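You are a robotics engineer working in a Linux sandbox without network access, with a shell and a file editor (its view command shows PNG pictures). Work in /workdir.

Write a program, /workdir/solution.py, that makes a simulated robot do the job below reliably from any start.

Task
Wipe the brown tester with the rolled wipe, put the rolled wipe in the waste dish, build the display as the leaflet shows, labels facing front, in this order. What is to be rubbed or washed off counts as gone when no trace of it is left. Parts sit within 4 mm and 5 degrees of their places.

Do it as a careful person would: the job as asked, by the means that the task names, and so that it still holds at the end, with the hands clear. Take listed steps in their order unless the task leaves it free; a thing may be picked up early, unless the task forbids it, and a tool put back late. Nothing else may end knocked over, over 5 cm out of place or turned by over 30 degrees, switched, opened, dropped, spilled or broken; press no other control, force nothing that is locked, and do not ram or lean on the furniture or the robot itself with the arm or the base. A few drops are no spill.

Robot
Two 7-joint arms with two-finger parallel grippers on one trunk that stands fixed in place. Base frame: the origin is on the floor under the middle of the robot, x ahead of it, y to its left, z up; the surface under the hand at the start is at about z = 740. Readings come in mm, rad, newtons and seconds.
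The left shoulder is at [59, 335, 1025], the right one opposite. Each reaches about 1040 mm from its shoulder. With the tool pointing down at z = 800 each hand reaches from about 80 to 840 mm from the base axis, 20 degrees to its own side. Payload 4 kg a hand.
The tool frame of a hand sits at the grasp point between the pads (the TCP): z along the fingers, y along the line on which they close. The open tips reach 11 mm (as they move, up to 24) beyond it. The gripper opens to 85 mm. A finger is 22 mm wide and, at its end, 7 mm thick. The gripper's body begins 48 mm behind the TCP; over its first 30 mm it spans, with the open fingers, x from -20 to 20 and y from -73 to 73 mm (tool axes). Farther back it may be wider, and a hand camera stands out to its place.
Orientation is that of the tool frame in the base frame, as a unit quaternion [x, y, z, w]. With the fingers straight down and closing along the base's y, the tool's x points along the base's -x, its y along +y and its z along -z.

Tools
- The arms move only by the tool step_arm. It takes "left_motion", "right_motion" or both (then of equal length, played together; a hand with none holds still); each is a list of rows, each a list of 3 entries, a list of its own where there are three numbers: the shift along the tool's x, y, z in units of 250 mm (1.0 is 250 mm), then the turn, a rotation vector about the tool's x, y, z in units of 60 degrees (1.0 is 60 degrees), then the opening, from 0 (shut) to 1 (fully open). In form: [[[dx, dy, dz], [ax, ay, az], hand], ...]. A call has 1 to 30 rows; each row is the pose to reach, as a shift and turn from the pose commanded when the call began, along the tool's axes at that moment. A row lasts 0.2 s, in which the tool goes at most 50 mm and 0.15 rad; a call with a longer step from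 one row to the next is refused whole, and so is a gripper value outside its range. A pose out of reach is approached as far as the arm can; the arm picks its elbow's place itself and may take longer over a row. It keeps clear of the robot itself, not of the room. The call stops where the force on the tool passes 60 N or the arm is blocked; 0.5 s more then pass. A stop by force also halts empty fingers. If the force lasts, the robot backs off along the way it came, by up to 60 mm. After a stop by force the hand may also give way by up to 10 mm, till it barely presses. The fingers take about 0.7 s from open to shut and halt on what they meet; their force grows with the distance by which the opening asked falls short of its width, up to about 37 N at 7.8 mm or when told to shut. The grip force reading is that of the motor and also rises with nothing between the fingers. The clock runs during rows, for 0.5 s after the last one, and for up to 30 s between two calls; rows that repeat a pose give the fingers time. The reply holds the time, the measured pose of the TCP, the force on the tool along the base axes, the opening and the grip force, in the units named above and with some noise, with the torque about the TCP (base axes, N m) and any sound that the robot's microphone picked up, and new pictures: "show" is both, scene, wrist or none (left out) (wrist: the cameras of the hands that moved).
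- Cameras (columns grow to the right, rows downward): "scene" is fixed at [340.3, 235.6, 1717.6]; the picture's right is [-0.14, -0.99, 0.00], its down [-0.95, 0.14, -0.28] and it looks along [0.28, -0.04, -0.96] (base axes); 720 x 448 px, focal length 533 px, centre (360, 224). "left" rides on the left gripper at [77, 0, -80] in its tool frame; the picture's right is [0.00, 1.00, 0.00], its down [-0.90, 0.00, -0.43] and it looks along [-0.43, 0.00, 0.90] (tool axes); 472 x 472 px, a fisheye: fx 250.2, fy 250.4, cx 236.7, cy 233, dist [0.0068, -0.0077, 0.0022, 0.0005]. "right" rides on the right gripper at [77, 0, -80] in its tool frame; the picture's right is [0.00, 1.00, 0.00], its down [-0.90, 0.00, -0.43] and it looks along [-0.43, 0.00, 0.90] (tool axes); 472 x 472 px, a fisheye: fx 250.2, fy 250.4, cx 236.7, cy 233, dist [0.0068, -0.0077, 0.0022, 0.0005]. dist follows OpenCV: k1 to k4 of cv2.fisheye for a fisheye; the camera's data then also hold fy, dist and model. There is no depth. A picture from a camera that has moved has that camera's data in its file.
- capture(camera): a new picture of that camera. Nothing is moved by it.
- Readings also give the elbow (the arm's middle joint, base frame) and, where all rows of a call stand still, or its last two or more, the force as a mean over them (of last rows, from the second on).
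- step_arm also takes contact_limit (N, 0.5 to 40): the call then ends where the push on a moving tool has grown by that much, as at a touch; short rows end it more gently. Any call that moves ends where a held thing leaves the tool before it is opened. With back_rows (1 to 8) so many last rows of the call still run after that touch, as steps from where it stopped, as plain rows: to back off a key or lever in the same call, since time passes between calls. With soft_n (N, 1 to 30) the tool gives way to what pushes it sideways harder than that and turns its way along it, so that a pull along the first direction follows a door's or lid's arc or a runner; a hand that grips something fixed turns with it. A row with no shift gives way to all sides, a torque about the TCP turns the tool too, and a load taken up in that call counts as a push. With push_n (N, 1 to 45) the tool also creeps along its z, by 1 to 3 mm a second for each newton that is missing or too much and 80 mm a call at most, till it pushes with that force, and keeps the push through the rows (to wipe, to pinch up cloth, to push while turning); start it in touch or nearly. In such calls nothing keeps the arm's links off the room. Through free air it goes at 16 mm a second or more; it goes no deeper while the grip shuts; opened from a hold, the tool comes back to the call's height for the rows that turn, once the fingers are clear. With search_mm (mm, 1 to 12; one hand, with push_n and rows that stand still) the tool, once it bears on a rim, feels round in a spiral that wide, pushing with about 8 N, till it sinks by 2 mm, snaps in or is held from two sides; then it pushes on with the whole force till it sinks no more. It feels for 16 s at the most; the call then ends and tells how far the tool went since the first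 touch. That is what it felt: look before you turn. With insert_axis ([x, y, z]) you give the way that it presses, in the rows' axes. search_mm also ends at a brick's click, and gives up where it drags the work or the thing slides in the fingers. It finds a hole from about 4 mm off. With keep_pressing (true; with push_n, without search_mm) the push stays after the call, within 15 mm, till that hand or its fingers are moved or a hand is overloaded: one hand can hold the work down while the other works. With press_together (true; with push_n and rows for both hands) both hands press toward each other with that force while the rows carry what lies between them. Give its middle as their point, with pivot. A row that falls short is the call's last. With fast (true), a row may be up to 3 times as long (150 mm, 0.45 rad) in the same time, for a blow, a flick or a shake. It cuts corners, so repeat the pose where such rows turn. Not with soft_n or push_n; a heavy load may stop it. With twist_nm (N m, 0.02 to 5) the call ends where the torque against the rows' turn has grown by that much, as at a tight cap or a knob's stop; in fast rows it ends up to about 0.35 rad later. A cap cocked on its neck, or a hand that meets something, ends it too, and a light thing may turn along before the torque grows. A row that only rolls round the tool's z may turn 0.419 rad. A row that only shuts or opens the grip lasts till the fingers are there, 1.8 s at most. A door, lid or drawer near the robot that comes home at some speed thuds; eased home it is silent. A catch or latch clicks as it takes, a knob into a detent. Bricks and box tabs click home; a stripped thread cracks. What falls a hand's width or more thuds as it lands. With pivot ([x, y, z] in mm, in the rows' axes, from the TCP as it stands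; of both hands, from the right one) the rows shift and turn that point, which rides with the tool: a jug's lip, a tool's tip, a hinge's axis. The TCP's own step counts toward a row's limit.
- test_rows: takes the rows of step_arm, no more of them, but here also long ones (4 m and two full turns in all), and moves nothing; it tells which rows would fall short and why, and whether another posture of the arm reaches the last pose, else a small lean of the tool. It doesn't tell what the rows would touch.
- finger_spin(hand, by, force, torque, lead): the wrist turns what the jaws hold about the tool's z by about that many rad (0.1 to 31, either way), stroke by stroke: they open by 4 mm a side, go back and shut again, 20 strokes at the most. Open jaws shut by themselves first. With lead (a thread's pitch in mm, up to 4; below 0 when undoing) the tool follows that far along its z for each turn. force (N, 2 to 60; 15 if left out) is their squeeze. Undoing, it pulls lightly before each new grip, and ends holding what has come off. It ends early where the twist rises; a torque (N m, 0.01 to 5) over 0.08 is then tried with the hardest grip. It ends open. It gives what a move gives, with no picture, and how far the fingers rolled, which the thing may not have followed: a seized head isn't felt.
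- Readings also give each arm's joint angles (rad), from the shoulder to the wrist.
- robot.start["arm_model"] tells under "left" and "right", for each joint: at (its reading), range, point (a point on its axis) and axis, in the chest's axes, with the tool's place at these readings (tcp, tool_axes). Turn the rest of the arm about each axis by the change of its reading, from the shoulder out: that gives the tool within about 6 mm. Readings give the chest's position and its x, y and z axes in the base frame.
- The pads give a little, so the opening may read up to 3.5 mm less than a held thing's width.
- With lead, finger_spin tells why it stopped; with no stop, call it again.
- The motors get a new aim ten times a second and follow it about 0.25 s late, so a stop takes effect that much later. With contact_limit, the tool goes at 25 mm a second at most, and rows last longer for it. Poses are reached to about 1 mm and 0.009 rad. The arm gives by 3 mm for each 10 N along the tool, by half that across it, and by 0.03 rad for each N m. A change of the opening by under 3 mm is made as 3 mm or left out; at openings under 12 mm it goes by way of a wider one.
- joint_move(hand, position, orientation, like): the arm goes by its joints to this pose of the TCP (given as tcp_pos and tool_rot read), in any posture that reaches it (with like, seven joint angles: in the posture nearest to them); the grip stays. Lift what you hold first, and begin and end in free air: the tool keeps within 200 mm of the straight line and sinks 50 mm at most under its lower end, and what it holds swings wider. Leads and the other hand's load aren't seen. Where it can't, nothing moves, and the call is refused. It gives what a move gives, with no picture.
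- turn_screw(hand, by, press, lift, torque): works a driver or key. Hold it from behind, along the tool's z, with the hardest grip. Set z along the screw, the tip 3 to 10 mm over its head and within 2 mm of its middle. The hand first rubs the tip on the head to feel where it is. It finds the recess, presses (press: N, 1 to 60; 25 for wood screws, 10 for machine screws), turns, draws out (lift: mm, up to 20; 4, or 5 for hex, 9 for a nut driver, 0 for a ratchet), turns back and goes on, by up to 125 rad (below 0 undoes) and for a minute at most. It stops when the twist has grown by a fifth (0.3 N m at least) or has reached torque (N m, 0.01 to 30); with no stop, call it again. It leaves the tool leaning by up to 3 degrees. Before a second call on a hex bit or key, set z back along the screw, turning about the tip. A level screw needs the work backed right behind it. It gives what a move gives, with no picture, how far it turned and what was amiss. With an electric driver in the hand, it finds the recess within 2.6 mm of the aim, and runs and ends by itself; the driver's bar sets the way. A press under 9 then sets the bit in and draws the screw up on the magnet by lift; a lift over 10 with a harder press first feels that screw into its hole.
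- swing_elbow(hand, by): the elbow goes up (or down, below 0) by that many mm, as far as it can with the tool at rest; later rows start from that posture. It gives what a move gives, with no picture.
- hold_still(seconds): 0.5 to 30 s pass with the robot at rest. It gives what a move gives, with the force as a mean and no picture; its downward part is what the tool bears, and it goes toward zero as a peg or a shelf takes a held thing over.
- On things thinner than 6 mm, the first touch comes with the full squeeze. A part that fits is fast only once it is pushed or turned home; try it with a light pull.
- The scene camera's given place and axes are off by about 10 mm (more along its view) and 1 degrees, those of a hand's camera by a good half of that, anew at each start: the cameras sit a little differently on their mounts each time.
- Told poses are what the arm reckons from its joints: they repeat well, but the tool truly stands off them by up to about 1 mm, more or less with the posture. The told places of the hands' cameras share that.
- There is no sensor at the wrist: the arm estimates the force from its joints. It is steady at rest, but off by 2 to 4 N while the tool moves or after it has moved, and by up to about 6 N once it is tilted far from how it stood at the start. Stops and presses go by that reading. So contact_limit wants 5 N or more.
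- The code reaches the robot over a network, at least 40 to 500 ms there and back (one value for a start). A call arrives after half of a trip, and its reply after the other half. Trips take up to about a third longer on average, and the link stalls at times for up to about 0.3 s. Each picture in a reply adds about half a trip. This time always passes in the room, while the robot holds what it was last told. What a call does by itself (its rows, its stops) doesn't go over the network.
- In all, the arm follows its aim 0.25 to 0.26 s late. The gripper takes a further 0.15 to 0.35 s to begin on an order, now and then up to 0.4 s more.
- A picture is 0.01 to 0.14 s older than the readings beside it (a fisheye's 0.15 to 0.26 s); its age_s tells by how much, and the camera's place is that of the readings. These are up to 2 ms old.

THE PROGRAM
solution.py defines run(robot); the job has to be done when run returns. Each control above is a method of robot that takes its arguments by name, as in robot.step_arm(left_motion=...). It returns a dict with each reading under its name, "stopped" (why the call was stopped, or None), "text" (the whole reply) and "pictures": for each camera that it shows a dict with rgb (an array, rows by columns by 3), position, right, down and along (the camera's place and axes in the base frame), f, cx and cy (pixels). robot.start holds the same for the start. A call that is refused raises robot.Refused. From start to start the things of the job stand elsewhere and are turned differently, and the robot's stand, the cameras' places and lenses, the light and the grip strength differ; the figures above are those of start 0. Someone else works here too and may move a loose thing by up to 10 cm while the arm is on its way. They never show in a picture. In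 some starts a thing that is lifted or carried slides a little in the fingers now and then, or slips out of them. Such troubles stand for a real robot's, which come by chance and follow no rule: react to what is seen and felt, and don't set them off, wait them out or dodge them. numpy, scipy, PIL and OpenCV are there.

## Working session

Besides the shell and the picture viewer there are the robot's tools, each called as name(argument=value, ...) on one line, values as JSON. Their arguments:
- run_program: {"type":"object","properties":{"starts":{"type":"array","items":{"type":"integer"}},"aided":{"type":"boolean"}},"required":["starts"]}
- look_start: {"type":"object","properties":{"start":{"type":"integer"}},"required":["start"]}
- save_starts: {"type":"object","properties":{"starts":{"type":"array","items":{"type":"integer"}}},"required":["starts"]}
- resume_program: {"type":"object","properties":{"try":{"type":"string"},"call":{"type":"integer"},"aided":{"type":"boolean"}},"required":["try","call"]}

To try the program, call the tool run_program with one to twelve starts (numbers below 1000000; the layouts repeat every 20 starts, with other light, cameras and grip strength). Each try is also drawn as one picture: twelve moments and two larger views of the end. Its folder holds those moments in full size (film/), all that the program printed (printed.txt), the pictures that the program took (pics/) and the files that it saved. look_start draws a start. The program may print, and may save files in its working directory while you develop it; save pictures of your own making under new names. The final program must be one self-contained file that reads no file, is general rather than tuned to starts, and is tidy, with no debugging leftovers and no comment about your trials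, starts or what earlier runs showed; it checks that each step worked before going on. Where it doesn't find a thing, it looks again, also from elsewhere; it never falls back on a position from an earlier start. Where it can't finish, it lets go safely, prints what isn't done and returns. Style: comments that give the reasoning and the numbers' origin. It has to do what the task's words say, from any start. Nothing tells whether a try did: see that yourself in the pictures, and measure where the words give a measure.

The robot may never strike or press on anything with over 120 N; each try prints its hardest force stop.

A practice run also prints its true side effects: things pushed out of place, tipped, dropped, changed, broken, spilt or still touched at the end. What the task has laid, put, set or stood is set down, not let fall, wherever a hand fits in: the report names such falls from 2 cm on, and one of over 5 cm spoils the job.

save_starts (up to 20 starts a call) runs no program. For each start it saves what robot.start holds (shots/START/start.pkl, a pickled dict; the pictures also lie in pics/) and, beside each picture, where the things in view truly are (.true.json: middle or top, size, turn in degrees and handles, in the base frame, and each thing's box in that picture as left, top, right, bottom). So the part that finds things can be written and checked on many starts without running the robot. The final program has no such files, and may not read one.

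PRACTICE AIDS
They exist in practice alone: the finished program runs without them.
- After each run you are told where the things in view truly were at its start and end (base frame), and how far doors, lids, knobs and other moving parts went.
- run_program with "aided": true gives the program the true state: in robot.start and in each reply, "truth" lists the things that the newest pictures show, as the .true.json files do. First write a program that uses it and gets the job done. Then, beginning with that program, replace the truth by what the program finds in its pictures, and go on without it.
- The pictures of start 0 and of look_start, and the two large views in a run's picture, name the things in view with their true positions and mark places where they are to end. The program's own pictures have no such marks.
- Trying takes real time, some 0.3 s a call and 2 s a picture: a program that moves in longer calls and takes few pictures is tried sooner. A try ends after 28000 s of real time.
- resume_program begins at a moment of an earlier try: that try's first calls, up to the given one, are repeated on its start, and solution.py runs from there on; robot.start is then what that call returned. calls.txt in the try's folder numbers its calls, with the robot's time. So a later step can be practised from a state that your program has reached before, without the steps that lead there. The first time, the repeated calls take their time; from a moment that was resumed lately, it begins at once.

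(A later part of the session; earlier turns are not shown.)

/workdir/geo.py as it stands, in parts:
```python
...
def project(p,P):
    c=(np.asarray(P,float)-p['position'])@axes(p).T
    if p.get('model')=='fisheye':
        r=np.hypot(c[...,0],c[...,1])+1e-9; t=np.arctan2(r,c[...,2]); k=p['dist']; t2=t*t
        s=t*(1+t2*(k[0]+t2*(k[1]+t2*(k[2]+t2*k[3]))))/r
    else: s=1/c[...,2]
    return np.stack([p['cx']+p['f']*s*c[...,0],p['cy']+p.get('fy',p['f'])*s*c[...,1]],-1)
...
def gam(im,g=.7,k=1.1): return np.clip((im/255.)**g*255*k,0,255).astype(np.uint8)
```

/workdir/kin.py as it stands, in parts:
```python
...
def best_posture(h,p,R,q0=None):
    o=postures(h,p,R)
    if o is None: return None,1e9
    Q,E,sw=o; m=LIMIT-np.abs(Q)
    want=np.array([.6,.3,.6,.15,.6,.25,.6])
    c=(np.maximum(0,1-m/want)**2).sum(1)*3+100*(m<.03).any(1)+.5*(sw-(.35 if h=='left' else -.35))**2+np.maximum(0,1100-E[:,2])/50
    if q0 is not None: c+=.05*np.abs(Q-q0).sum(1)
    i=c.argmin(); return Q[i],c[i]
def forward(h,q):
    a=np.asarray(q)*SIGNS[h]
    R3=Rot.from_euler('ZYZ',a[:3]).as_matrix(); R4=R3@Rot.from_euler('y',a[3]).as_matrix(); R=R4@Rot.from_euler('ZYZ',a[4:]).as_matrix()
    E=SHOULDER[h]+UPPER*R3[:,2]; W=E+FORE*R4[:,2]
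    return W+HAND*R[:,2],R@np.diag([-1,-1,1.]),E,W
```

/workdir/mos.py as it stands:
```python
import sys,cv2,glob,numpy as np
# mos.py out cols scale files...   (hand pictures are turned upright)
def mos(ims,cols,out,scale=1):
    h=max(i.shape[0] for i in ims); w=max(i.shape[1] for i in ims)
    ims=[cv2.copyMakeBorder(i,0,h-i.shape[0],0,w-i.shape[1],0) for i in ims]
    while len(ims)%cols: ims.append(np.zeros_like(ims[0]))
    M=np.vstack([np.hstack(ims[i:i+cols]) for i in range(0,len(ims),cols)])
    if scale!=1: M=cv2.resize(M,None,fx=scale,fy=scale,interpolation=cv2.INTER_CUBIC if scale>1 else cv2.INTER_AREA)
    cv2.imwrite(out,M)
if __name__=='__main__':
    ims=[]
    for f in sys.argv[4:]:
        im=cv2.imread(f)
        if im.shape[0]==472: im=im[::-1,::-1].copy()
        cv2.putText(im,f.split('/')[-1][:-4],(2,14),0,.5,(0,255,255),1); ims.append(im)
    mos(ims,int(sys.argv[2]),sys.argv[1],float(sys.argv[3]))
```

View /workdir/v/a.png

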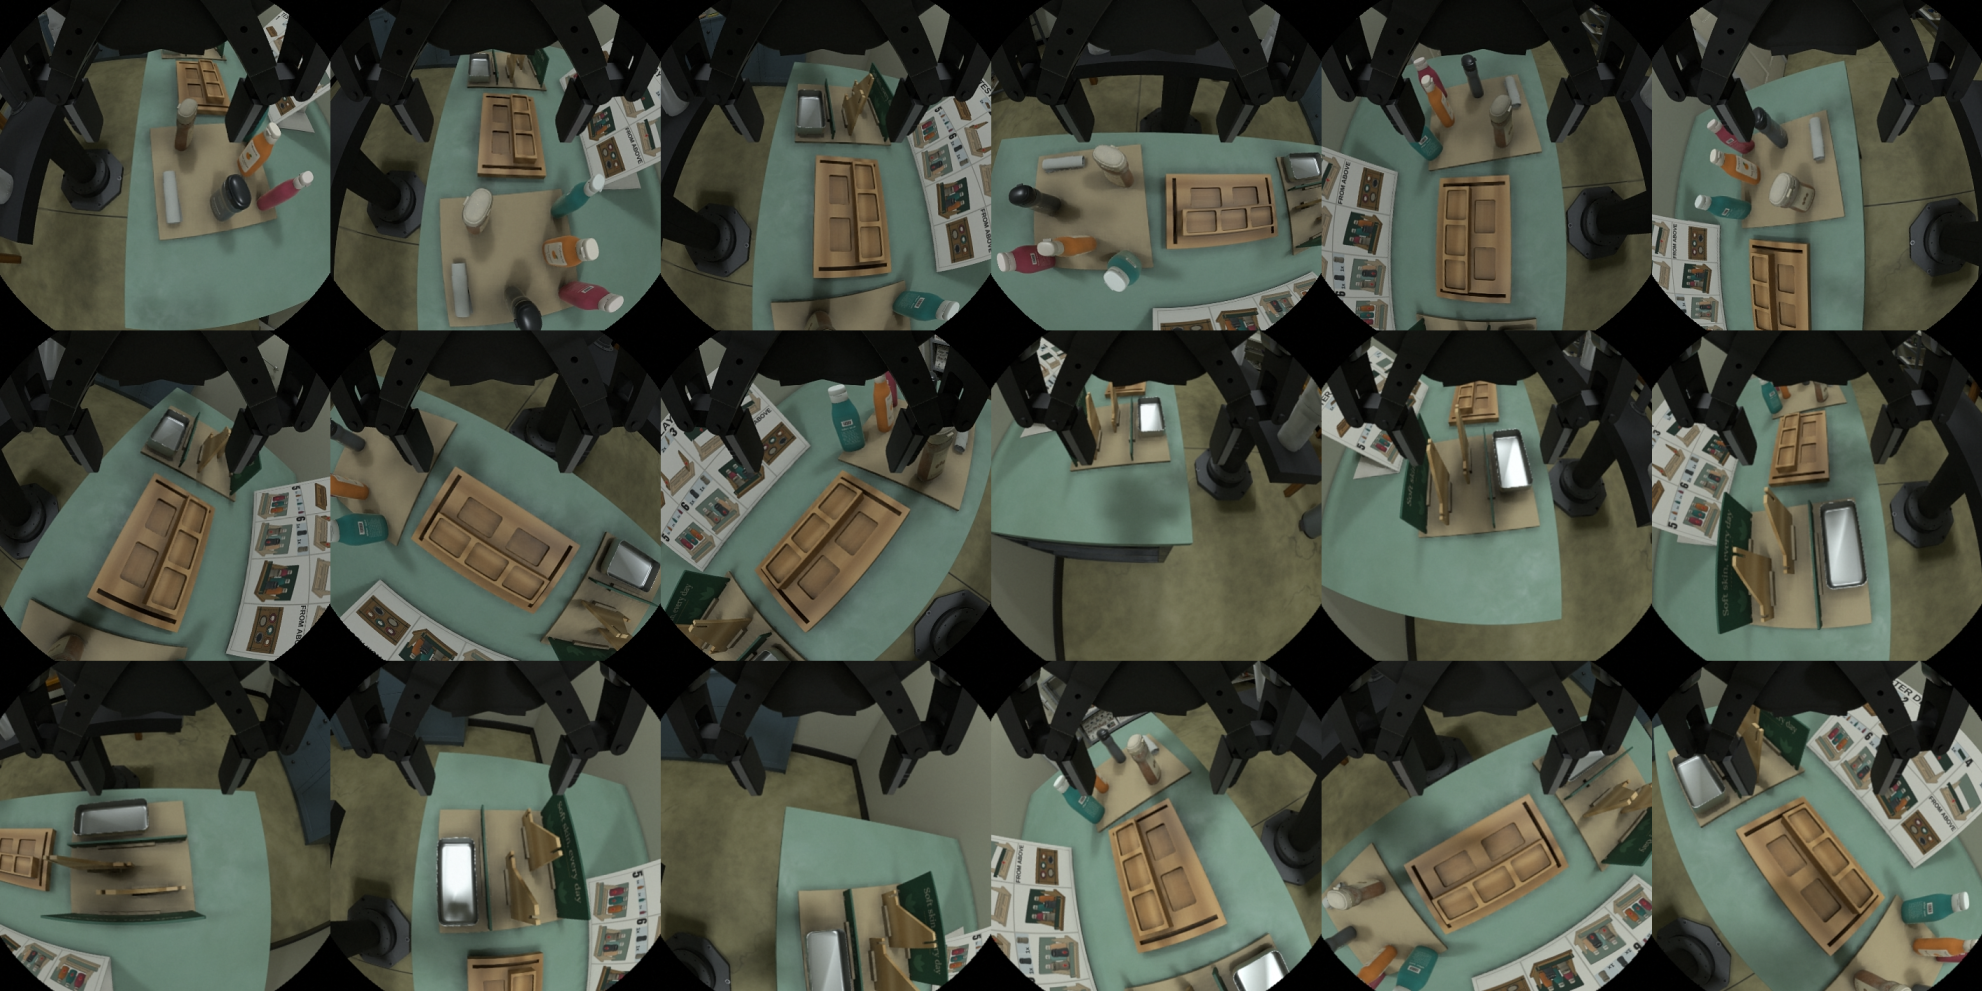

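```bash
cd /workdir && mkdir -p src && cat > src/a_geometry.py <<'E'
import cv2
import numpy as np
from scipy import ndimage
from scipy.optimize import least_squares
from scipy.spatial.transform import Rotation

# ---------------------------------------------------------------------------
# Geometry. Lengths are in mm, angles in degrees unless named otherwise.
# ---------------------------------------------------------------------------

X, Y, Z = np.eye(3)
FLAT = X + Y  # multiplying by this drops a vector's height


def unit(v):
    return v / (np.linalg.norm(v, axis=-1, keepdims=True) + 1e-12)


def turn(axis, degrees):
    return spin(np.radians(degrees) * np.asarray(axis, float))


def spin(rotation_vector):
    return Rotation.from_rotvec(rotation_vector).as_matrix()


def rotation_vector(matrix):
    return Rotation.from_matrix(matrix).as_rotvec()


def azimuth(v):
    return np.degrees(np.arctan2(v[..., 1], v[..., 0]))


def wrap(degrees, period=360):
    return (degrees + period / 2) % period - period / 2


class Pose:
    """A rigid frame: origin p, and axes as the columns of R."""

    def __init__(self, p=(0, 0, 0), R=np.eye(3)):
        self.p, self.R = np.array(p, float), R

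    def __mul__(self, other):
        return Pose(self.at(other.p), self.R @ other.R)

    def __add__(self, shift):
        return Pose(self.p + shift, self.R)

    def inverse(self):
        return Pose(-self.p @ self.R, self.R.T)

    def at(self, points):
        return np.asarray(points, float) @ self.R.T + self.p

    def local(self, points):
        return (np.asarray(points, float) - self.p) @ self.R

    def nudged(self, d):
        """Shifted by d[:3] and turned by d[3:] (rad), both in its own axes."""
        return self * Pose(d[:3], spin(d[3:]))

    def offset(self, other):
        """The nudge that leads from this pose to the other."""
        return np.r_[self.local(other.p), rotation_vector(self.R.T @ other.R)]

    def turned(self, R, about=None):
        about = self.p if about is None else about
        return Pose(about + R @ (self.p - about), R @ self.R)

    def toward(self, other, share):
        return self.nudged(self.offset(other) * share)

    @property
    def yaw(self):
        return azimuth(self.R[:, 0])

    @property
    def tilt(self):
        return np.degrees(np.arccos(np.clip(self.R[2, 2], -1, 1)))


def standing(x, y, z, yaw):
    return Pose((x, y, z), turn(Z, yaw))


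def box(x, y, z):
    """A box from three ranges; a single number r stands for -r to r."""
    return np.array([(-r, r) if np.isscalar(r) else r for r in (x, y, z)], float).T
E
cat > src/c_vision.py <<'E'


# ---------------------------------------------------------------------------
# Vision: known shapes are fitted to the edges in the hand cameras' pictures.
# ---------------------------------------------------------------------------

class View:
    """One picture of a hand camera. `mounts` holds each camera's correction."""

    def __init__(self, hand, picture, solids, mounts):
        self.hand, self.lens, self.solids, self.mounts = hand, picture, solids, mounts
        self.image = cv2.GaussianBlur(picture["rgb"].astype(np.float32), (0, 0), 0.7)
        axes = np.array([picture[k] for k in ("right", "down", "along")], float).T
        self.told = Pose(picture["position"], Rotation.from_matrix(axes).as_matrix())

    @property
    def camera(self):
        return self.told * self.mounts[self.hand]

    def project(self, points):
        """OpenCV's fisheye model."""
        c, lens = self.camera.local(points), self.lens
        radius = np.hypot(c[..., 0], c[..., 1]) + 1e-9
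        angle = np.arctan2(radius, c[..., 2])
        bent = angle * np.polyval([*lens["dist"][::-1], 1], np.minimum(angle, 1.3) ** 2)
        return c[..., :2] * (bent / radius)[..., None] * (lens["f"], lens["fy"]) + (lens["cx"], lens["cy"])

    def colours(self, pixels):
        flat = pixels.reshape(len(pixels), -1, 2).astype(np.float32)
        seen = cv2.remap(self.image, flat, None, cv2.INTER_LINEAR, borderMode=cv2.BORDER_REPLICATE)
        return seen.reshape(*pixels.shape[:-1], 3)

    def sees(self, points, solids=()):
        """Which points lie in the lit disc (radius 255 px) with nothing in between."""
        pixels = self.project(points) - 236
        free = (np.abs(pixels).max(-1) < 230) & (np.linalg.norm(pixels, axis=-1) < 245)
        for pose, boxes in [*self.solids, *solids]:
            eye = pose.local(self.camera.p)
            ray = pose.local(points[free]) - eye + 1e-9
            hidden = np.zeros(len(ray), bool)
            for low, high in boxes:
                a, b = (low - eye) / ray, (high - eye) / ray
                enter, leave = np.minimum(a, b).max(-1), np.maximum(a, b).min(-1)
                hidden |= (enter < leave) & (enter > 0) & (enter < 1)
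            free[free] = ~hidden
        return free


def contrast(before, after, shade):
    """Edge strength: the change of colour, relative to the brightness there.

    Where the shape's colour tells which way the change must go (`shade`, from
    outside to inside), edges that go the other way don't count.
    """
    step = before - after
    size = np.linalg.norm(step, axis=-1) / 1.7 if shade is None else np.maximum(step @ shade, 0)
    return size, size / ((before + after).mean(-1) / 2 + 20)


def edge_offsets(view, pixels, normals, shade, window):
    """Distance in px to the likeliest edge along each normal, and its credit (0 to 1)."""
    steps = np.arange(-2 * window - 2, 2 * window + 2.1, 0.5)
    along = normals[:, ::-1] * (1, -1)
    grid = (pixels[:, None, None] + steps[:, None, None] * normals[:, None, None]
            + np.array([-1.5, 0, 1.5])[:, None] * along[:, None, None])
    line = view.colours(grid).mean(2)
    size, strength = contrast(line[:, :-2], line[:, 2:], shade)
    left, middle, right = size[:, :-2], size[:, 1:-1], size[:, 2:]
    place = steps[2:-2] + 0.25 * (right - left) / np.maximum(2 * middle - left - right, 1e-3)
    # Grain gives strengths of about 0.015, faint real edges about 0.05.
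    credit = strength[:, 1:-1] ** 2 / (strength[:, 1:-1] ** 2 + 0.05 ** 2)
    credit *= (middle >= left) & (middle > right)
    best = (credit * np.exp(-0.5 * np.minimum(place / window, 9) ** 2)).argmax(1)
    rows = np.arange(len(best))
    return place[rows, best], credit[rows, best]


def measure(shape, pose, view, solids, window):
    """For each visible outline point: its edge's offset, credit and slope by the pose."""
    points, tangents, outward = shape.outline(pose.local(view.camera.p))
    seen = view.sees(pose.at(points), [*solids, (pose, shape.hiders)])
    if not seen.any():
        return np.zeros(0), np.zeros(0), np.zeros((0, 6))
    points, tangents, outward = points[seen], tangents[seen], outward[seen]
    pixels = view.project(pose.at(points))
    slopes = (view.project(pose.at(points[:, None] + 0.1 * np.eye(3))) - pixels[:, None]) / 0.1
    normals = unit(np.einsum("ni,nij->nj", tangents, slopes))[:, ::-1] * (1, -1)
    pull = np.einsum("nij,nj->ni", slopes, normals)
    sign = np.where((pull * outward).sum(1) < 0, -1, 1)[:, None]
    offsets, credit = edge_offsets(view, pixels, normals * sign, shape.shade, window)
    return offsets, credit, np.hstack([pull, np.cross(points, pull)]) * sign


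class Fit:
    """A shape's pose, refined on the pictures' edges within a given spread.

    `spread` is how far each of the six coordinates may differ from the guess
    (mm, then degrees; about the shape's own axes). `support` is the share of
    the visible outline that lies on an edge, `count` the number of its points.
    """

    def __init__(self, shape, guess, views, spread, solids=(), windows=(4, 3, 2, 1.5, 1, 1)):
        prior = np.diag(np.r_[spread[:3], np.radians(spread[3:])] ** -2.0)
        self.pose = guess
        for window in windows:
            found = [measure(shape, self.pose, view, solids, window) for view in views]
            offsets, credit, slopes = (np.concatenate(part) for part in zip(*found))
            step = np.zeros(6)
            for _ in range(4):
                misses = offsets - slopes @ step
                weights = credit / (1 + (2 * misses / window) ** 2) / window ** 2
                self.information = slopes.T @ (slopes * weights[:, None])
                step = np.linalg.solve(self.information + prior,
                                       slopes.T @ (weights * offsets) - prior @ guess.offset(self.pose))
            self.pose = self.pose.nudged(step)
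        self.count = len(offsets)
        self.support = (credit * np.exp(-0.5 * misses ** 2)).sum() / max(self.count, 1)


def search(shape, views, centre, reach, yaws, keep, solids=(), cell=2.0):
    """The `keep` best upright poses within `reach` (x, y) of centre, with their scores.

    The pictures are laid onto the planes of the shape's level edges. There an
    edge looks the same from everywhere, so the evidence of all pictures can be
    added up and the shape's edges slid over it.
    """
    points, outward = shape.level_edges()
    rim = int(np.linalg.norm(points[:, :2], axis=1).max() / cell) + 2
    nx, ny = (int(r / cell) for r in reach)
    xs, ys = (c + cell * np.arange(-n - rim, n + rim + 1) for c, n in zip(centre, (nx, ny)))
    bins = 24
    evidence = {}
    for height in np.unique(points[:, 2]):
        plane = np.stack(np.broadcast_arrays(xs[:, None], ys, centre[2] + height), -1)
        total, looks = np.zeros((bins, len(xs), len(ys)), np.float32), 1.0
        for view in views:
            seen = view.sees(plane[::4, ::4], solids).repeat(4, 0).repeat(4, 1)[:len(xs), :len(ys)]
            if seen.any():
                laid = cv2.GaussianBlur(view.colours(view.project(plane)), (0, 0), 0.6)
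                gx, gy = (np.gradient(laid, axis=k) / (laid.mean(-1, keepdims=True) + 20) for k in (0, 1))
                mix = np.eye(3) / 1.7 if shape.shade is None else -np.array([shape.shade]).T
                gx, gy = (gx @ mix).astype(np.float32), (gy @ mix).astype(np.float32)
                energy = (gx ** 2 + gy ** 2).sum(-1) + 1e-9
                credit = seen * energy / (energy + 0.05 ** 2)
                for k, a in enumerate(np.arange(bins) * 2 * np.pi / bins):
                    part = gx * np.float32(np.cos(a)) + gy * np.float32(np.sin(a))
                    part = part if shape.shade is None else np.maximum(part, 0)
                    total[k] += credit * (((part ** 2).sum(-1) / energy) ** 4 - 0.15)
                looks = looks + seen
        evidence[height] = total / np.float32(looks)
    scores = np.zeros((len(yaws), 2 * nx + 1, 2 * ny + 1), np.float32)
    for score, yaw in zip(scores, yaws):
        cells = np.round(points @ turn(Z, yaw).T / cell).astype(int) + rim
        facing = np.round((azimuth(outward) + yaw) * bins / 360).astype(int) % bins
        for (i, j, _), k, height in zip(cells, facing, points[:, 2]):
            score += evidence[height][k, i:i + 2 * nx + 1, j:j + 2 * ny + 1]
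    best = scores.max(0) / len(points)
    peaks = np.argwhere(best == ndimage.maximum_filter(best, int(20 / cell) | 1))
    peaks = sorted(map(tuple, peaks), key=lambda ij: -best[ij])[:keep]
    return [(standing(xs[i + rim], ys[j + rim], centre[2], yaws[scores[:, i, j].argmax()]), best[i, j])
            for i, j in peaks]
E
cat > src/b_shapes.py <<'E'


# ---------------------------------------------------------------------------
# The shapes of the things, measured in calibrated pictures. Each has its
# origin under its middle, z up, its width along x and its front toward -y.
# ---------------------------------------------------------------------------

def along_loop(corners, spacing):
    """Points, tangents and outward normals along an anticlockwise polygon."""
    parts = []
    for a, b in zip(corners, np.roll(corners, -1, 0)):
        count = int(np.linalg.norm(b - a) / spacing + 0.4)
        tangent = unit(b - a)
        parts += [(a + (b - a) * (k + 0.5) / count, tangent, tangent[::-1] * (1, -1)) for k in range(count)]
    return np.array(parts).transpose(1, 0, 2)


def rim(x, y, z, width, depth, corner=0, hole=False, spacing=5):
    """The straight sides of a level rectangle, less its rounded corners."""
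    half = np.array([width, depth]) / 2
    points, tangents, outward = along_loop(half * [(-1, -1), (1, -1), (1, 1), (-1, 1)], spacing)
    straight = np.abs(points * tangents).sum(1) < np.abs(tangents) @ half - corner
    flat = np.stack([points + (x, y), tangents, -outward if hole else outward])[:, straight]
    edges = np.pad(flat, ((0, 0), (0, 0), (0, 1)))
    edges[0, :, 2] = z
    return edges


class Rims:
    """A thing that is known by the rims of its level faces."""

    def __init__(self, rims, boxes, shade, hiders=()):
        self.edges, self.boxes, self.shade, self.hiders = np.concatenate(rims, 1), boxes, shade, hiders

    def outline(self, eye):
        return self.edges

    def level_edges(self):
        return self.edges[0, ::2], self.edges[2, ::2]


def hand_boxes(opening):
    """The hand's bulk in tool axes; the fingers swing forward as they shut."""
    g = opening / 2
    tip = 24 - 13 * (g / 42.5) ** 2.5
    finger = [((g, g + 9), 11, (tip - 38, tip)), ((g, g + 18), 14, (tip - 45, tip - 33)),
              ((min(g, 8 + g / 2), g + 32), 20, (-48, tip - 42))]
    return ([box(x, sorted((s * y[0], s * y[1])), z) for y, x, z in finger for s in (1, -1)]
            + [box(20, 75, (-80, -48)), box(40, 45, (-150, -76))])
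E
cat > dev.py <<'E'
import sys,pickle,json,glob,time
src=''.join(open(f).read() for f in sorted(glob.glob('/workdir/src/[a-c]_*.py')))
exec(src)
from mos import mos
from geo import gam
np.set_printoptions(precision=2,suppress=True,linewidth=170)
def load(path,opening=85):
    mounts={'left':Pose(),'right':Pose()}; V=[]
    for p in pickle.load(open(path,'rb')):
        t=Pose(*p['tcp']); v=View(p['cam'],p,[(t,hand_boxes(p.get('opening',opening)))],mounts); v.tag=p['tag']; v.tcp=t; V.append(v)
    return V,mounts
def draw(v,items,scale=2,solids=(),crop=None):
    im=cv2.resize(gam(np.ascontiguousarray(v.lens['rgb'][...,::-1])),None,fx=scale,fy=scale,interpolation=cv2.INTER_CUBIC); al=[]
    for sh,pose in items:
        P=pose.at(sh.outline(pose.local(v.camera.p))[0]); ok=v.sees(P,[*solids,(pose,sh.hiders)])
        for u,o in zip(v.project(P),ok):
            if o: cv2.circle(im,tuple(int(a) for a in ((u+.5)*scale-.5)*16),int(16*.8),(255,0,255) ,-1,cv2.LINE_AA,4); al.append(u)
    if crop:
        c=((np.min(al,0)+np.max(al,0))/2*scale).astype(int) if al else np.array([236*scale]*2); im=cv2.copyMakeBorder(im,crop,crop,crop,crop,0)[c[1]:c[1]+2*crop,c[0]:c[0]+2*crop]
    return np.ascontiguousarray(im[::-1,::-1])
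import re
BY={1:120,2:20,3:20,4:20,5:220,6:20,7:20,8:20,9:120,10:120}
E
cat > t1.py <<'E'
from dev import *
def base_shape(P):
    r=[rim(0,0,P['deck'],P['W'],P['D'],5),rim(0,P['ry'],P['top'],P['rw'],P['rd'],5)]
    r+=[rim(s*P['sx'],P['sy'],P['deck'],P['sw'],P['sl'],1,True,4) for s in(1,-1)]
    r+=[rim(s*P['fx'],P['fy'],P['deck'],P['fw'],P['fd'],6,True) for s in(1,-1)]
    r+=[rim(s*P['bx'],P['by'],P['top'],P['bw'],P['bd'],6,True) for s in(1,0,-1)]
    return Rims(r,[],np.array([1.,0,0]),[box(P['rw']/2-.3,(P['ry']-P['rd']/2+.3,P['ry']+P['rd']/2-.3),(0,P['top']-.3))])
P0=dict(deck=20,top=46,W=248,D=144,ry=24,rw=192,rd=48,sx=108,sy=0,sw=7,sl=126,fx=45,fy=-24,fw=63,fd=38,bx=63,by=24,bw=55,bd=37)
if __name__=='__main__':
    sh=base_shape(P0); print(sh.edges.shape)
    V,M=load('runs/016_start8/pics.pkl'); ims=[]
    t=time.time(); r=search(sh,V[:6],(640,100,740),(150,300),np.arange(-180,180,4),3,cell=3); print(time.time()-t,[(a.p,a.yaw,b) for a,b in r])
    for v in V:
        if v.tag!='base': continue
        t=time.time(); g,s=search(sh,[v],r[0][0].p,(25,25),r[0][0].yaw+np.arange(-4,5,1),1)[0]
        f=Fit(sh,g,[v],[10,10,10,2,2,2]); print(round(time.time()-t,2),g.p,s,f.pose.p,f.pose.yaw,f.pose.tilt,f.count,f.support)
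        ims.append(draw(v,[(sh,f.pose)],2,crop=320))
    mos(ims,3,'v/a.png')
E
python3 t1.py
```

```text
(3, 522, 3)
0.45976710319519043 [(array([628.,  10., 740.]), np.float64(-92.0), np.float32(0.23852333)), (array([628.,  28., 740.]), np.float64(-92.0), np.float32(0.21694237)), (array([628.,  -8., 740.]), np.float64(-92.0), np.float32(0.14468499))]
0.06 [630.  14. 740.] 0.27901334 [629.75  12.97 740.14] -90.64305825232209 0.20456215624975957 495 0.7396863431964978
0.06 [632.  26. 740.] 0.26270476 [631.51  25.13 743.41] -90.38494125853732 0.7912512155371839 508 0.734309716355945
0.06 [620.  26. 740.] 0.27556273 [619.02  25.71 740.  ] -90.43887338133065 0.8848192290631774 495 0.7545614505121291
0.06 [624.  16. 740.] 0.28709024 [625.33  14.49 735.46] -90.02541726045642 1.017908082332356 493 0.7401258307798214
0.06 [620.  22. 740.] 0.24737841 [621.98  21.22 733.6 ] -89.65649622859368 1.047741457402021 509 0.7216958215830264
0.06 [626.  24. 740.] 0.2850595 [628.66  24.03 735.42] -89.55060646069498 0.6396763412901636 495 0.7593793984410628
```

View /workdir/v/a.png

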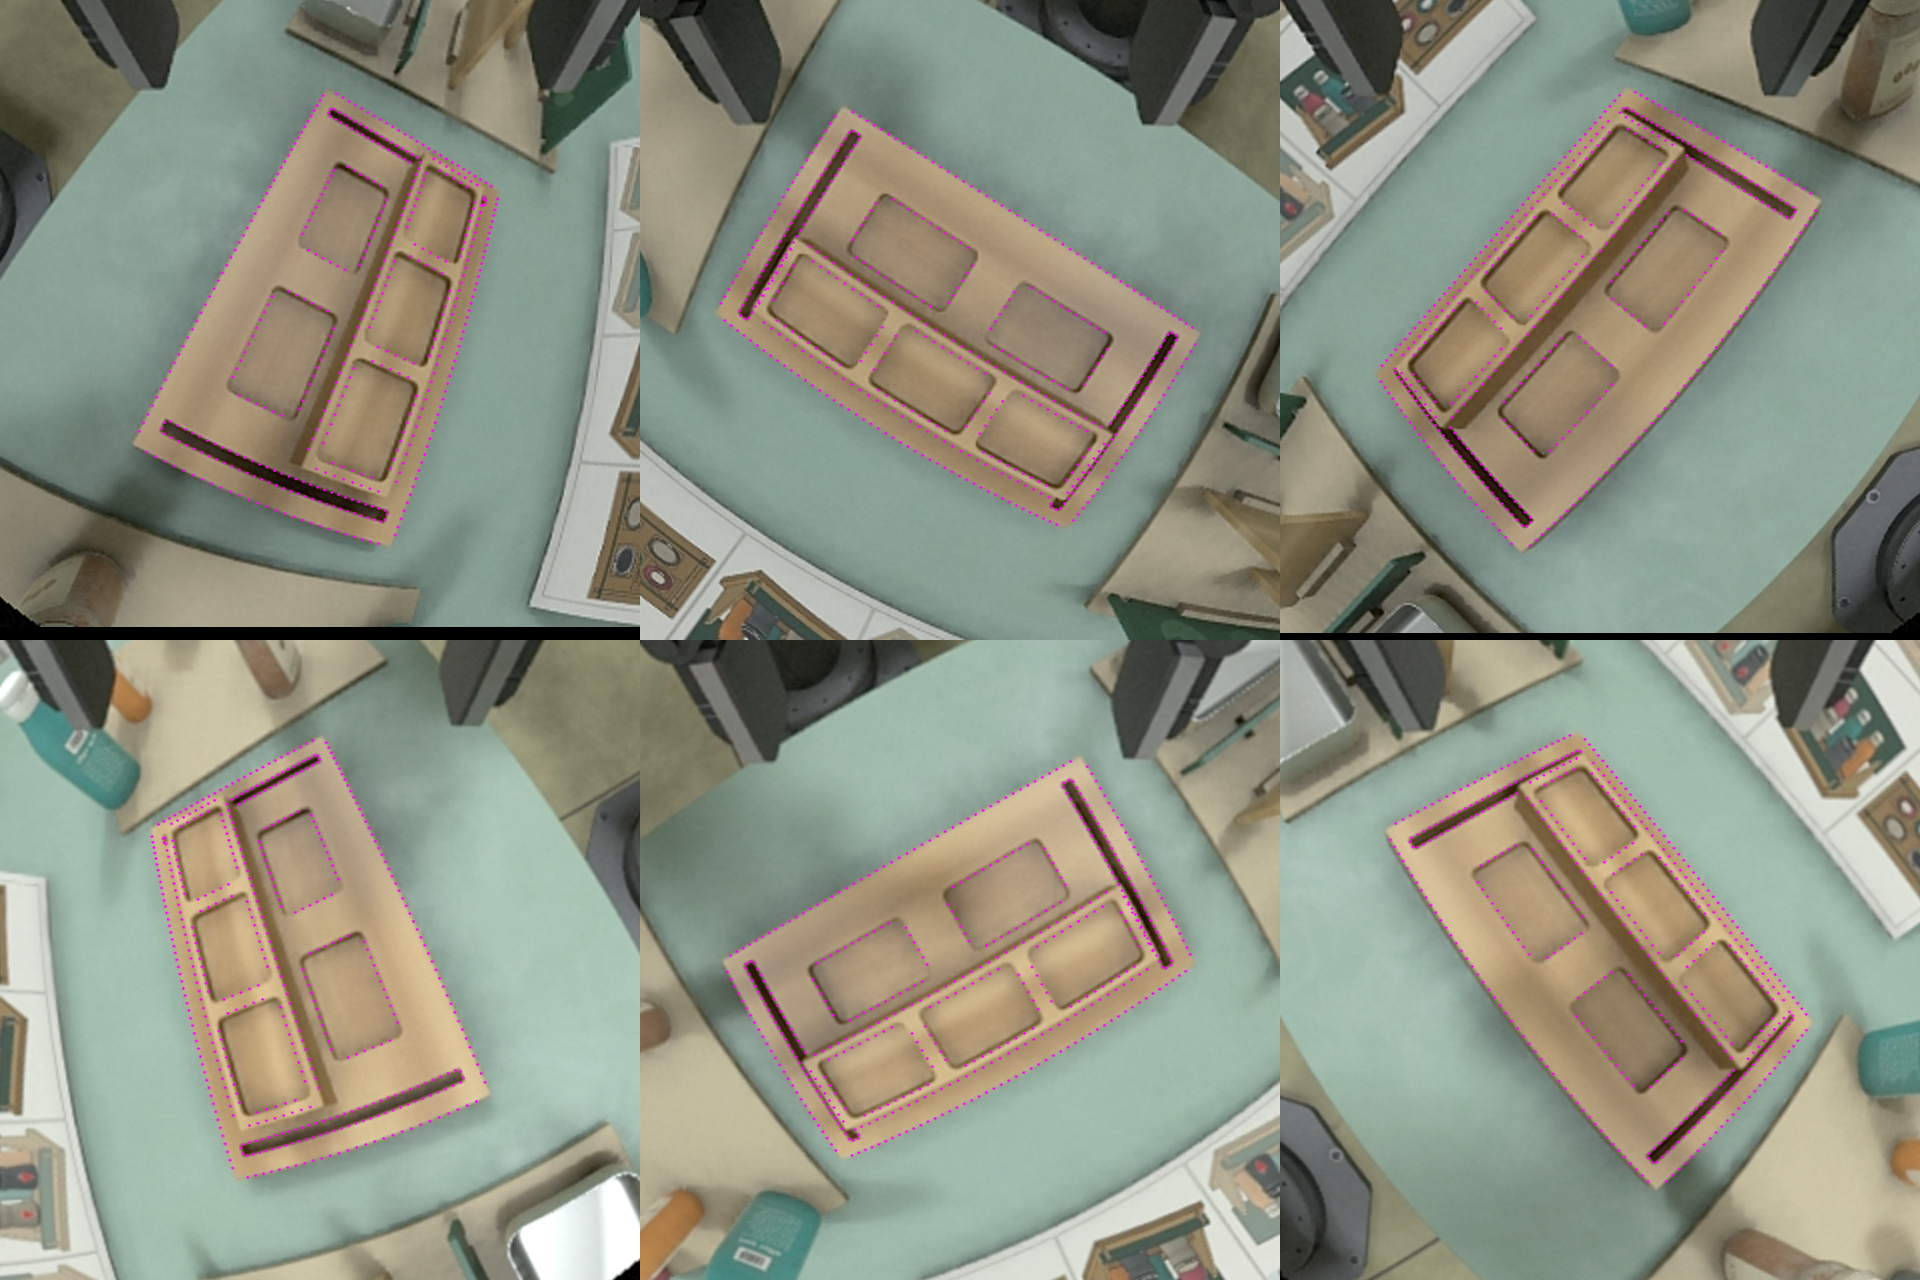

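```bash
cd /workdir && cat >> dev.py <<'E'
def refine_shape(build,P,free,groups,spread,windows=(4,3,2,1.5,1,1,1),verbose=True,reg=.05):
    # groups: list of [pose, views, solids]
    P=dict(P)
    for window in windows:
        sh=build(P); alt=[build({**P,k:P[k]+1e-3}) for k in free]; H=np.eye(len(free))*reg; g=np.zeros(len(free)); sup=[]
        for G in groups:
            f=Fit(sh,G[0],G[1],spread,G[2],windows=(window,window)); pose=f.pose; sup.append(f.support); G[3:]=[pose]
            if spread[0]>5: G[0]=pose
            Js=[];Jp=[];o=[];c=[]
            for v in G[1]:
                eye=pose.local(v.camera.p); pts=sh.outline(eye)[0]; seen=v.sees(pose.at(pts),[*G[2],(pose,sh.hiders)])
                if not seen.any(): continue
                off,cr,sl=measure(sh,pose,v,G[2],window)
                D=[]
                for a in alt:
                    q=a.outline(eye)[0]; D.append((q-pts)[seen]/1e-3 if q.shape==pts.shape else 0*pts[seen])
                D=np.array(D); D[np.abs(D)>20]=0
                Js.append(np.einsum('kni,ni->nk',D,sl[:,:3])); Jp.append(sl); o.append(off); c.append(cr)
            if not o: continue
            Js,Jp,o,c=map(np.concatenate,(Js,Jp,o,c)); w=c/(1+(2*o/window)**2)/window**2
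            A=Jp.T@(Jp*w[:,None])+np.diag(np.r_[spread[:3],np.radians(spread[3:])]**-2.); B=Jp.T@(Js*w[:,None])
            H+=Js.T@(Js*w[:,None])-B.T@np.linalg.solve(A,B); g+=Js.T@(w*o)
        d=np.linalg.solve(H,g)
        for k,x in zip(free,d): P[k]+=float(np.clip(x,-3,3))
        if verbose: print(window,'support %.3f'%np.mean(sup),'step %.2f'%np.abs(d).max())
    print({k:round(P[k],2) for k in free}); print('sd',np.sqrt(np.diag(np.linalg.inv(H))))
    return P
E
cat > t2.py <<'E'
from t1 import *
P0.update(rw=198)
sh=base_shape(P0); G=[]
for i in range(1,11):
    V,M=load(f'runs/016_start{i}/pics.pkl')
    r=search(sh,V[:6]+V[9:15],(640,100,740),(150,300),np.arange(-180,180,4),3,cell=3); print(i,[(a.p[:2],int(a.yaw),round(float(b),2)) for a,b in r[:2]])
    for v in V:
        g,s=search(sh,[v],r[0][0].p,(25,25),r[0][0].yaw+np.arange(-4,5,1),1)[0]
        f=Fit(sh,g,[v],[10,10,10,2,2,2])
        if f.count>400 and f.support>.6: G.append([f.pose,[v],[]])
print(len(G))
P=refine_shape(base_shape,P0,[k for k in P0 if k not in('W','top')],G,[10,10,10,2,2,2])
E
python3 t2.py
```

```text
1 [(array([625., 178.]), -88, 0.18), (array([625., 145.]), -88, 0.12)]
2 [(array([631.,  28.]), -88, 0.2), (array([631.,   7.]), -92, 0.18)]
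3 [(array([625.,  22.]), -88, 0.25), (array([625.,   1.]), -88, 0.16)]
4 [(array([625.,  22.]), -92, 0.22), (array([625.,   1.]), -92, 0.15)]
5 [(array([628., 217.]), -92, 0.24), (array([628., 199.]), -88, 0.15)]
6 [(array([622.,  16.]), -92, 0.23), (array([622.,  -2.]), -92, 0.12)]
7 [(array([622.,  22.]), -88, 0.26), (array([625.,  -2.]), -88, 0.17)]
8 [(array([628.,  10.]), -92, 0.22), (array([628.,  28.]), -88, 0.21)]
9 [(array([628., 121.]), -88, 0.21), (array([556., 121.]), -92, 0.11)]
10 [(array([622., 115.]), -88, 0.22), (array([622.,  91.]), -88, 0.14)]
121
4 support 0.738 step 2.46
3 support 0.809 step 0.41
2 support 0.811 step 0.15
1.5 support 0.811 step 0.07
1 support 0.811 step 0.06
1 support 0.811 step 0.02
1 support 0.811 step 0.00
{'deck': 20.98, 'D': 143.9, 'ry': 23.98, 'rw': 196.24, 'rd': 46.06, 'sx': 108.1, 'sy': -0.06, 'sw': 7.09, 'sl': 126.0, 'fx': 44.99, 'fy': -23.98, 'fw': 64.2, 'fd': 40.33, 'bx': 63.98, 'by': 23.9, 'bw': 55.56, 'bd': 38.54}
sd [0.07 0.05 0.04 0.1  0.04 0.02 0.05 0.03 0.11 0.03 0.03 0.06 0.05 0.03 0.05 0.05 0.04]
```

```bash
cd /workdir && cat >> src/b_shapes.py <<'E'


DECK, STEP = 21, 46  # heights of the base's deck and of its back row's step
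SLOT_X = 108
POCKETS = {"pink": (-64, 24), "teal": (0, 24), "orange": (64, 24), "brown": (-45, -24), "grey": (45, -24)}
RED = np.array([1.0, 0, 0])

# The base's lit wood is redder than the table and than its own shaded hollows.
BASE = Rims([rim(0, 0, DECK, 248, 144, 5), rim(0, 24, STEP, 196.2, 46, 5)]
            + [rim(s * SLOT_X, 0, DECK, 7.1, 126, 1, True, 4) for s in (1, -1)]
            + [rim(x, y, *((STEP, 55.6, 38.5) if y > 0 else (DECK, 64.2, 40.3)), 6, True) for x, y in POCKETS.values()],
            [box(124, 72, (0, DECK)), box(98, (1, 47), (0, STEP))], RED,
            hiders=[box(97.5, (1.5, 46.5), (0, STEP - 0.5))])
E
cat >> src/c_vision.py <<'E'


def calibrate(views, guess, mounts):
    """Finds how the cameras sit on their hands; returns the base's pose.

    Each picture of the base tells where its camera was relative to it. Seen
    with the hand turned three ways, only one set of mounts makes these agree.
    """
    sightings = []
    for view in views:
        start = search(BASE, [view], guess.p, (26, 26), guess.yaw + np.arange(-4, 5), 1)[0][0]
        fit = Fit(BASE, start, [view], (10, 10, 10, 2, 2, 2))
        if fit.count > 350 and fit.support > 0.6:
            # The arm's own reckoning is off by some tenths of a mm with each posture.
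            noise = np.linalg.inv(fit.information) + np.diag([0.3, 0.3, 0.3, 0.001, 0.001, 0.001]) ** 2
            sightings.append((view, view.camera.inverse() * fit.pose, np.linalg.inv(np.linalg.cholesky(noise))))

    def unpack(d):
        return {"left": Pose().nudged(d[:6]), "right": Pose().nudged(d[6:12])}, guess.nudged(np.r_[d[12:14], 0, 0, 0, d[14]])

    def misses(d):
        trial, base = unpack(d)
        errors = [weight @ base.offset(view.told * trial[view.hand] * seen) for view, seen, weight in sightings]
        return np.concatenate([*errors, d[:12] / np.tile([8, 8, 8, 0.02, 0.02, 0.02], 2)])

    solved = least_squares(misses, np.zeros(15), loss="soft_l1", f_scale=2, x_scale="jac")
    found, base = unpack(solved.x)
    mounts.update(found)
    return base, [view.hand for view, _, _ in sightings]
E
cat > t3.py <<'E'
from dev import *
BY[1]=170; out={}
for i in range(1,11):
    V,M=load(f'runs/016_start{i}/pics.pkl')
    g=search(BASE,V[:6]+V[9:15],(640,100,740),(150,300),np.arange(-180,180,4),3,cell=3)[0][0]
    b3,n3=calibrate([v for v in V if v.tag=='base'],g,M); m3=dict(M); M.update(left=Pose(),right=Pose())
    b,n=calibrate(V,g,M); out[i]=dict(M)
    k=np.array([1,1,1,57.3,57.3,57.3]); T=standing(625,BY[i],740,-90)
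    print(i,len(n3),len(n),'base',(T.offset(b)*k)[[0,1,5]],(T.offset(b3)*k)[[0,1,5]],'L',Pose().offset(M['left'])*k,'d3',M['left'].offset(m3['left'])*k,M['right'].offset(m3['right'])*k)
    e=[]
    for v in V:
        f=Fit(BASE,b,[v],[3,3,.01,.01,.01,1])
        if f.count>350: e.append((T.offset(f.pose)*k)[[0,1,5]])
    print('    per-view sd',np.std(e,0),'max',np.abs(e).max(0))
pickle.dump({i:{h:(m.p,m.R) for h,m in o.items()} for i,o in out.items()},open('v/mounts16.pkl','wb'))
E
python3 t3.py
```

```text
1 6 13 base [-0.36 -0.45  0.12] [-0.45 -0.47  0.09] L [-0.   -4.56 -8.13  0.03  0.5  -0.54] d3 [-0.17  0.07  0.    0.04  0.03  0.07] [-0.28 -0.21 -0.03 -0.07  0.01  0.02]
    per-view sd [0.17 0.51 0.06] max [0.54 1.2  0.28]
2 6 13 base [0.5  0.06 0.2 ] [ 0.45 -0.72 -0.15] L [ 7.86  2.74 -3.82 -0.25 -0.46  0.39] d3 [ 0.28 -0.07 -0.29 -0.01 -0.15  0.31] [ 0.19  0.18  0.07  0.02 -0.17  0.33]
    per-view sd [0.28 0.71 0.06] max [0.77 1.22 0.31]
3 6 13 base [-1.22 -0.4   0.03] [-0.51 -0.49 -0.07] L [ 3.    2.43  2.2  -0.02  0.13  0.07] d3 [ 0.22  0.29 -0.12 -0.07 -0.04  0.11] [ 0.19  0.07 -0.23  0.03 -0.03  0.08]
    per-view sd [0.86 0.43 0.05] max [2.02 1.01 0.11]
4 6 12 base [-0.6  -1.24 -0.22] [-0.74 -1.04 -0.18] L [ 1.49  2.74 -3.45 -0.27 -0.19  0.25] d3 [-0.19 -0.05 -0.03 -0.04  0.08 -0.03] [-0.25  0.11  0.16  0.05  0.05 -0.05]
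    per-view sd [0.23 1.16 0.1 ] max [1.12 3.03 0.39]
5 6 14 base [ 0.82  0.95 -0.12] [ 0.63 -0.37  0.43] L [-0.65  1.08  6.15 -0.01  0.62  0.33] d3 [-0.51  0.58 -0.4   0.09  0.24 -0.48] [-0.52  0.24 -0.6  -0.04  0.2  -0.48]
    per-view sd [0.6  0.23 0.06] max [1.48 1.37 0.22]
6 6 13 base [0.06 0.92 0.19] [ 0.19  0.05 -0.07] L [-0.72 -3.16  2.14 -0.11  0.35  0.04] d3 [ 0.2  -0.2  -0.23 -0.05 -0.09  0.24] [ 0.11  0.08 -0.17 -0.01 -0.12  0.27]
    per-view sd [0.27 0.82 0.06] max [0.64 1.79 0.28]
7 6 13 base [-1.36 -0.8  -0.02] [-0.71 -0.51  0.21] L [ 0.29  3.77 -4.14 -0.12  0.37  0.62] d3 [ 0.04  0.1   0.05 -0.04  0.08 -0.21] [ 0.02 -0.56 -0.45 -0.15  0.06 -0.25]
    per-view sd [0.78 0.29 0.05] max [2.22 1.2  0.11]
8 6 13 base [-0.33  0.06  0.14] [-0.31 -0.16  0.05] L [-1.97  1.32 -6.99  0.62  0.19  0.24] d3 [ 0.11  0.09  0.03  0.04 -0.03  0.07] [ 0.07 -0.3  -0.05 -0.06 -0.08  0.08]
    per-view sd [0.3  0.4  0.04] max [0.93 0.67 0.25]
9 6 13 base [-0.06 -0.27  0.07] [-0.17 -0.21 -0.15] L [-3.68  0.5  -5.32  0.17  0.04 -0.49] d3 [-0.27 -0.28 -0.03  0.01 -0.03  0.23] [-0.14  0.13  0.18  0.03 -0.06  0.23]
    per-view sd [0.5  0.35 0.04] max [0.98 0.9  0.12]
10 6 12 base [ 0.1  -1.44 -0.03] [-0.03 -1.46 -0.13] L [ 4.99 -2.2   7.14 -0.15  0.14  0.19] d3 [-0.3   0.04 -0.17 -0.03  0.05  0.12] [-0.17  0.18  0.11  0.04 -0.03  0.1 ]
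    per-view sd [0.48 0.27 0.04] max [1.04 2.02 0.15]
```

```bash
cd /workdir && cat > t4.py <<'E'
from dev import *
import kin
BY[1]=170; k=np.array([1,1,1,57.3,57.3,57.3])
for i in range(1,11):
    V,M=load(f'runs/016_start{i}/pics.pkl'); T=standing(625,BY[i],740,-90); S=[]
    for view in V:
        start = search(BASE, [view], T.p, (26, 26), T.yaw + np.arange(-4, 5), 1)[0][0]
        fit = Fit(BASE, start, [view], (10, 10, 10, 2, 2, 2))
        if fit.count > 350 and fit.support > 0.6:
            q=kin.best_posture(view.hand,view.tcp.p,view.tcp.R)[0]; F=Pose(*kin.forward(view.hand,q)[:2])
            J=np.array([F.offset(Pose(*kin.forward(view.hand,q+1e-4*e)[:2]))/1e-4 for e in np.eye(7)]).T
            S.append((view,view.told.inverse()*fit.pose,np.linalg.inv(np.linalg.cholesky(np.linalg.inv(fit.information))),J))
    for h in ('left','right'):
        o=[]
        for mode in (0,1,2):
            def res(d):
                B=T.nudged(np.r_[d[6:8],0,0,0,d[8]]*(mode<2)); e=[]
                for v,seen,W,J in S:
                    if v.hand==h: e.append(W@B.offset(v.tcp.nudged(J@d[9:]*(mode>0))*v.tcp.inverse()*v.told*Pose().nudged(d[:6])*seen))
                return np.r_[np.concatenate(e),d[9:]/.002]
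            r=least_squares(res,np.zeros(16),x_scale='jac'); n=len(r.fun)-7
            o.append((np.sqrt((r.fun**2).sum()/(n-9)),r.x))
        print(i,h,n//6,'chi %.2f %.2f %.2f'%(o[0][0],o[1][0],o[2][0]),'base',o[0][1][6:9]*k[[0,1,5]],'dq',o[2][1][9:]*1000,'dm',(o[0][1][:6]-o[2][1][:6])*k)
print(np.sqrt(np.diag(np.linalg.inv(fit.information)))*k)
E
python3 t4.py
```

```text
1 left 7 chi 1.04 0.63 0.65 base [-0.35 -0.96 -0.06] dq [-0.08  0.7  -0.99 -2.45  0.68  1.43 -0.03] dm [ 0.24  0.23 -0.27  0.01 -0.05  0.03]
1 right 6 chi 1.07 1.01 1.01 base [-0.45  0.4   0.  ] dq [ 0.25  0.06  0.51  0.67 -0.04  0.03 -0.03] dm [ 0.07 -0.24  0.43 -0.01 -0.01 -0.01]
2 left 4 chi 0.95 0.69 1.02 base [ 0.2  -1.49 -0.02] dq [ 0.63 -1.01  1.23 -1.85 -0.32  0.93  0.03] dm [ 0.33  0.58 -0.85  0.03 -0.06 -0.03]
2 right 9 chi 1.17 0.86 0.91 base [0.7  0.54 0.04] dq [-1.38 -0.09 -2.8  -1.19 -0.58  2.13 -0.02] dm [ 0.07 -0.12 -0.7  -0.07 -0.   -0.01]
3 left 4 chi 0.41 0.35 0.40 base [0.31 0.22 0.08] dq [-0.11  0.94  0.42  0.31  0.63 -0.75 -0.  ] dm [-0.07 -0.26  0.6  -0.    0.03 -0.05]
3 right 9 chi 1.17 0.83 0.88 base [-1.57 -0.7   0.13] dq [-1.32 -0.55 -0.26 -0.36  1.43  1.69 -0.01] dm [-0.28  0.15 -0.08  0.02  0.07 -0.09]
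4 left 4 chi 1.01 0.81 0.85 base [-0.55  0.94 -0.02] dq [ 1.   -1.81 -0.87  0.99 -0.69  1.43 -0.01] dm [ 0.27  0.12 -0.46 -0.   -0.08  0.09]
4 right 8 chi 1.19 0.83 0.90 base [-0.74 -2.13  0.2 ] dq [-2.5   0.    1.34 -2.58 -2.12  0.13  0.06] dm [-0.01  0.33 -0.89 -0.02 -0.01  0.11]
5 left 8 chi 1.22 0.80 0.85 base [ 1.32  1.11 -0.14] dq [-2.05  1.12 -0.88  0.41  0.61  1.64 -0.07] dm [-0.17 -0.62  0.3  -0.06  0.02  0.07]
5 right 6 chi 1.11 1.06 1.12 base [-0.16  0.43 -0.02] dq [ 0.45  0.86 -0.14 -0.3   0.8   0.55 -0.05] dm [-0.03 -0.31  0.62 -0.    0.   -0.01]
6 left 4 chi 0.93 0.69 0.75 base [ 0.11 -1.11 -0.18] dq [ 0.05 -1.67 -0.55 -1.18  0.38  2.01 -0.01] dm [ 0.37  0.77 -1.02  0.06 -0.1   0.16]
6 right 9 chi 1.07 0.77 0.82 base [0.11 1.43 0.04] dq [-0.54 -0.81 -3.05  0.16  0.62  3.16  0.01] dm [ 0.06 -0.2  -0.33 -0.06  0.02 -0.15]
7 left 4 chi 0.60 0.52 0.64 base [-0.12 -0.59 -0.08] dq [-1.01 -0.12 -0.39 -0.39 -0.68 -0.44 -0.  ] dm [-0.17  0.16 -0.44 -0.01  0.03 -0.01]
7 right 9 chi 1.65 0.89 0.98 base [-1.7  -1.02  0.04] dq [-0.46 -0.66  0.5   0.61  2.75  0.27 -0.02] dm [-0.46  0.46  0.4   0.1   0.09 -0.1 ]
8 left 4 chi 0.69 0.58 0.75 base [-0.67 -0.58  0.01] dq [ 0.25 -0.09  0.55 -1.44 -1.76  0.01  0.  ] dm [-0.12 -0.05 -0.59 -0.06  0.04 -0.11]
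8 right 9 chi 1.08 0.84 0.93 base [-0.09  0.34  0.08] dq [-0.98 -0.16 -2.2  -0.63  0.71  2.24 -0.01] dm [-0.12 -0.04 -0.28 -0.03  0.04 -0.09]
9 left 6 chi 0.82 0.68 0.84 base [-0.74 -0.66 -0.01] dq [ 1.19 -0.32 -0.06 -1.41  0.14  0.75  0.01] dm [ 0.3   0.46 -0.49  0.04 -0.06  0.02]
9 right 7 chi 0.94 0.83 0.85 base [ 0.44  0.14 -0.02] dq [-0.33 -0.43 -1.49 -0.34  0.43  0.91 -0.02] dm [-0.09  0.22 -0.43  0.    0.02 -0.04]
10 left 6 chi 1.46 0.77 0.80 base [ 0.25 -1.26  0.02] dq [-0.41 -0.95  0.66  0.31  0.82 -1.79  0.04] dm [ 0.74  0.92 -0.17  0.14 -0.14 -0.06]
10 right 6 chi 1.21 0.97 1.12 base [-0.14 -1.75  0.05] dq [-0.54  0.17  1.29 -2.1  -0.68 -0.11 -0.05] dm [-0.08  0.14 -0.65 -0.03  0.01  0.07]
[0.09 0.16 0.2  0.21 0.17 0.09]
```

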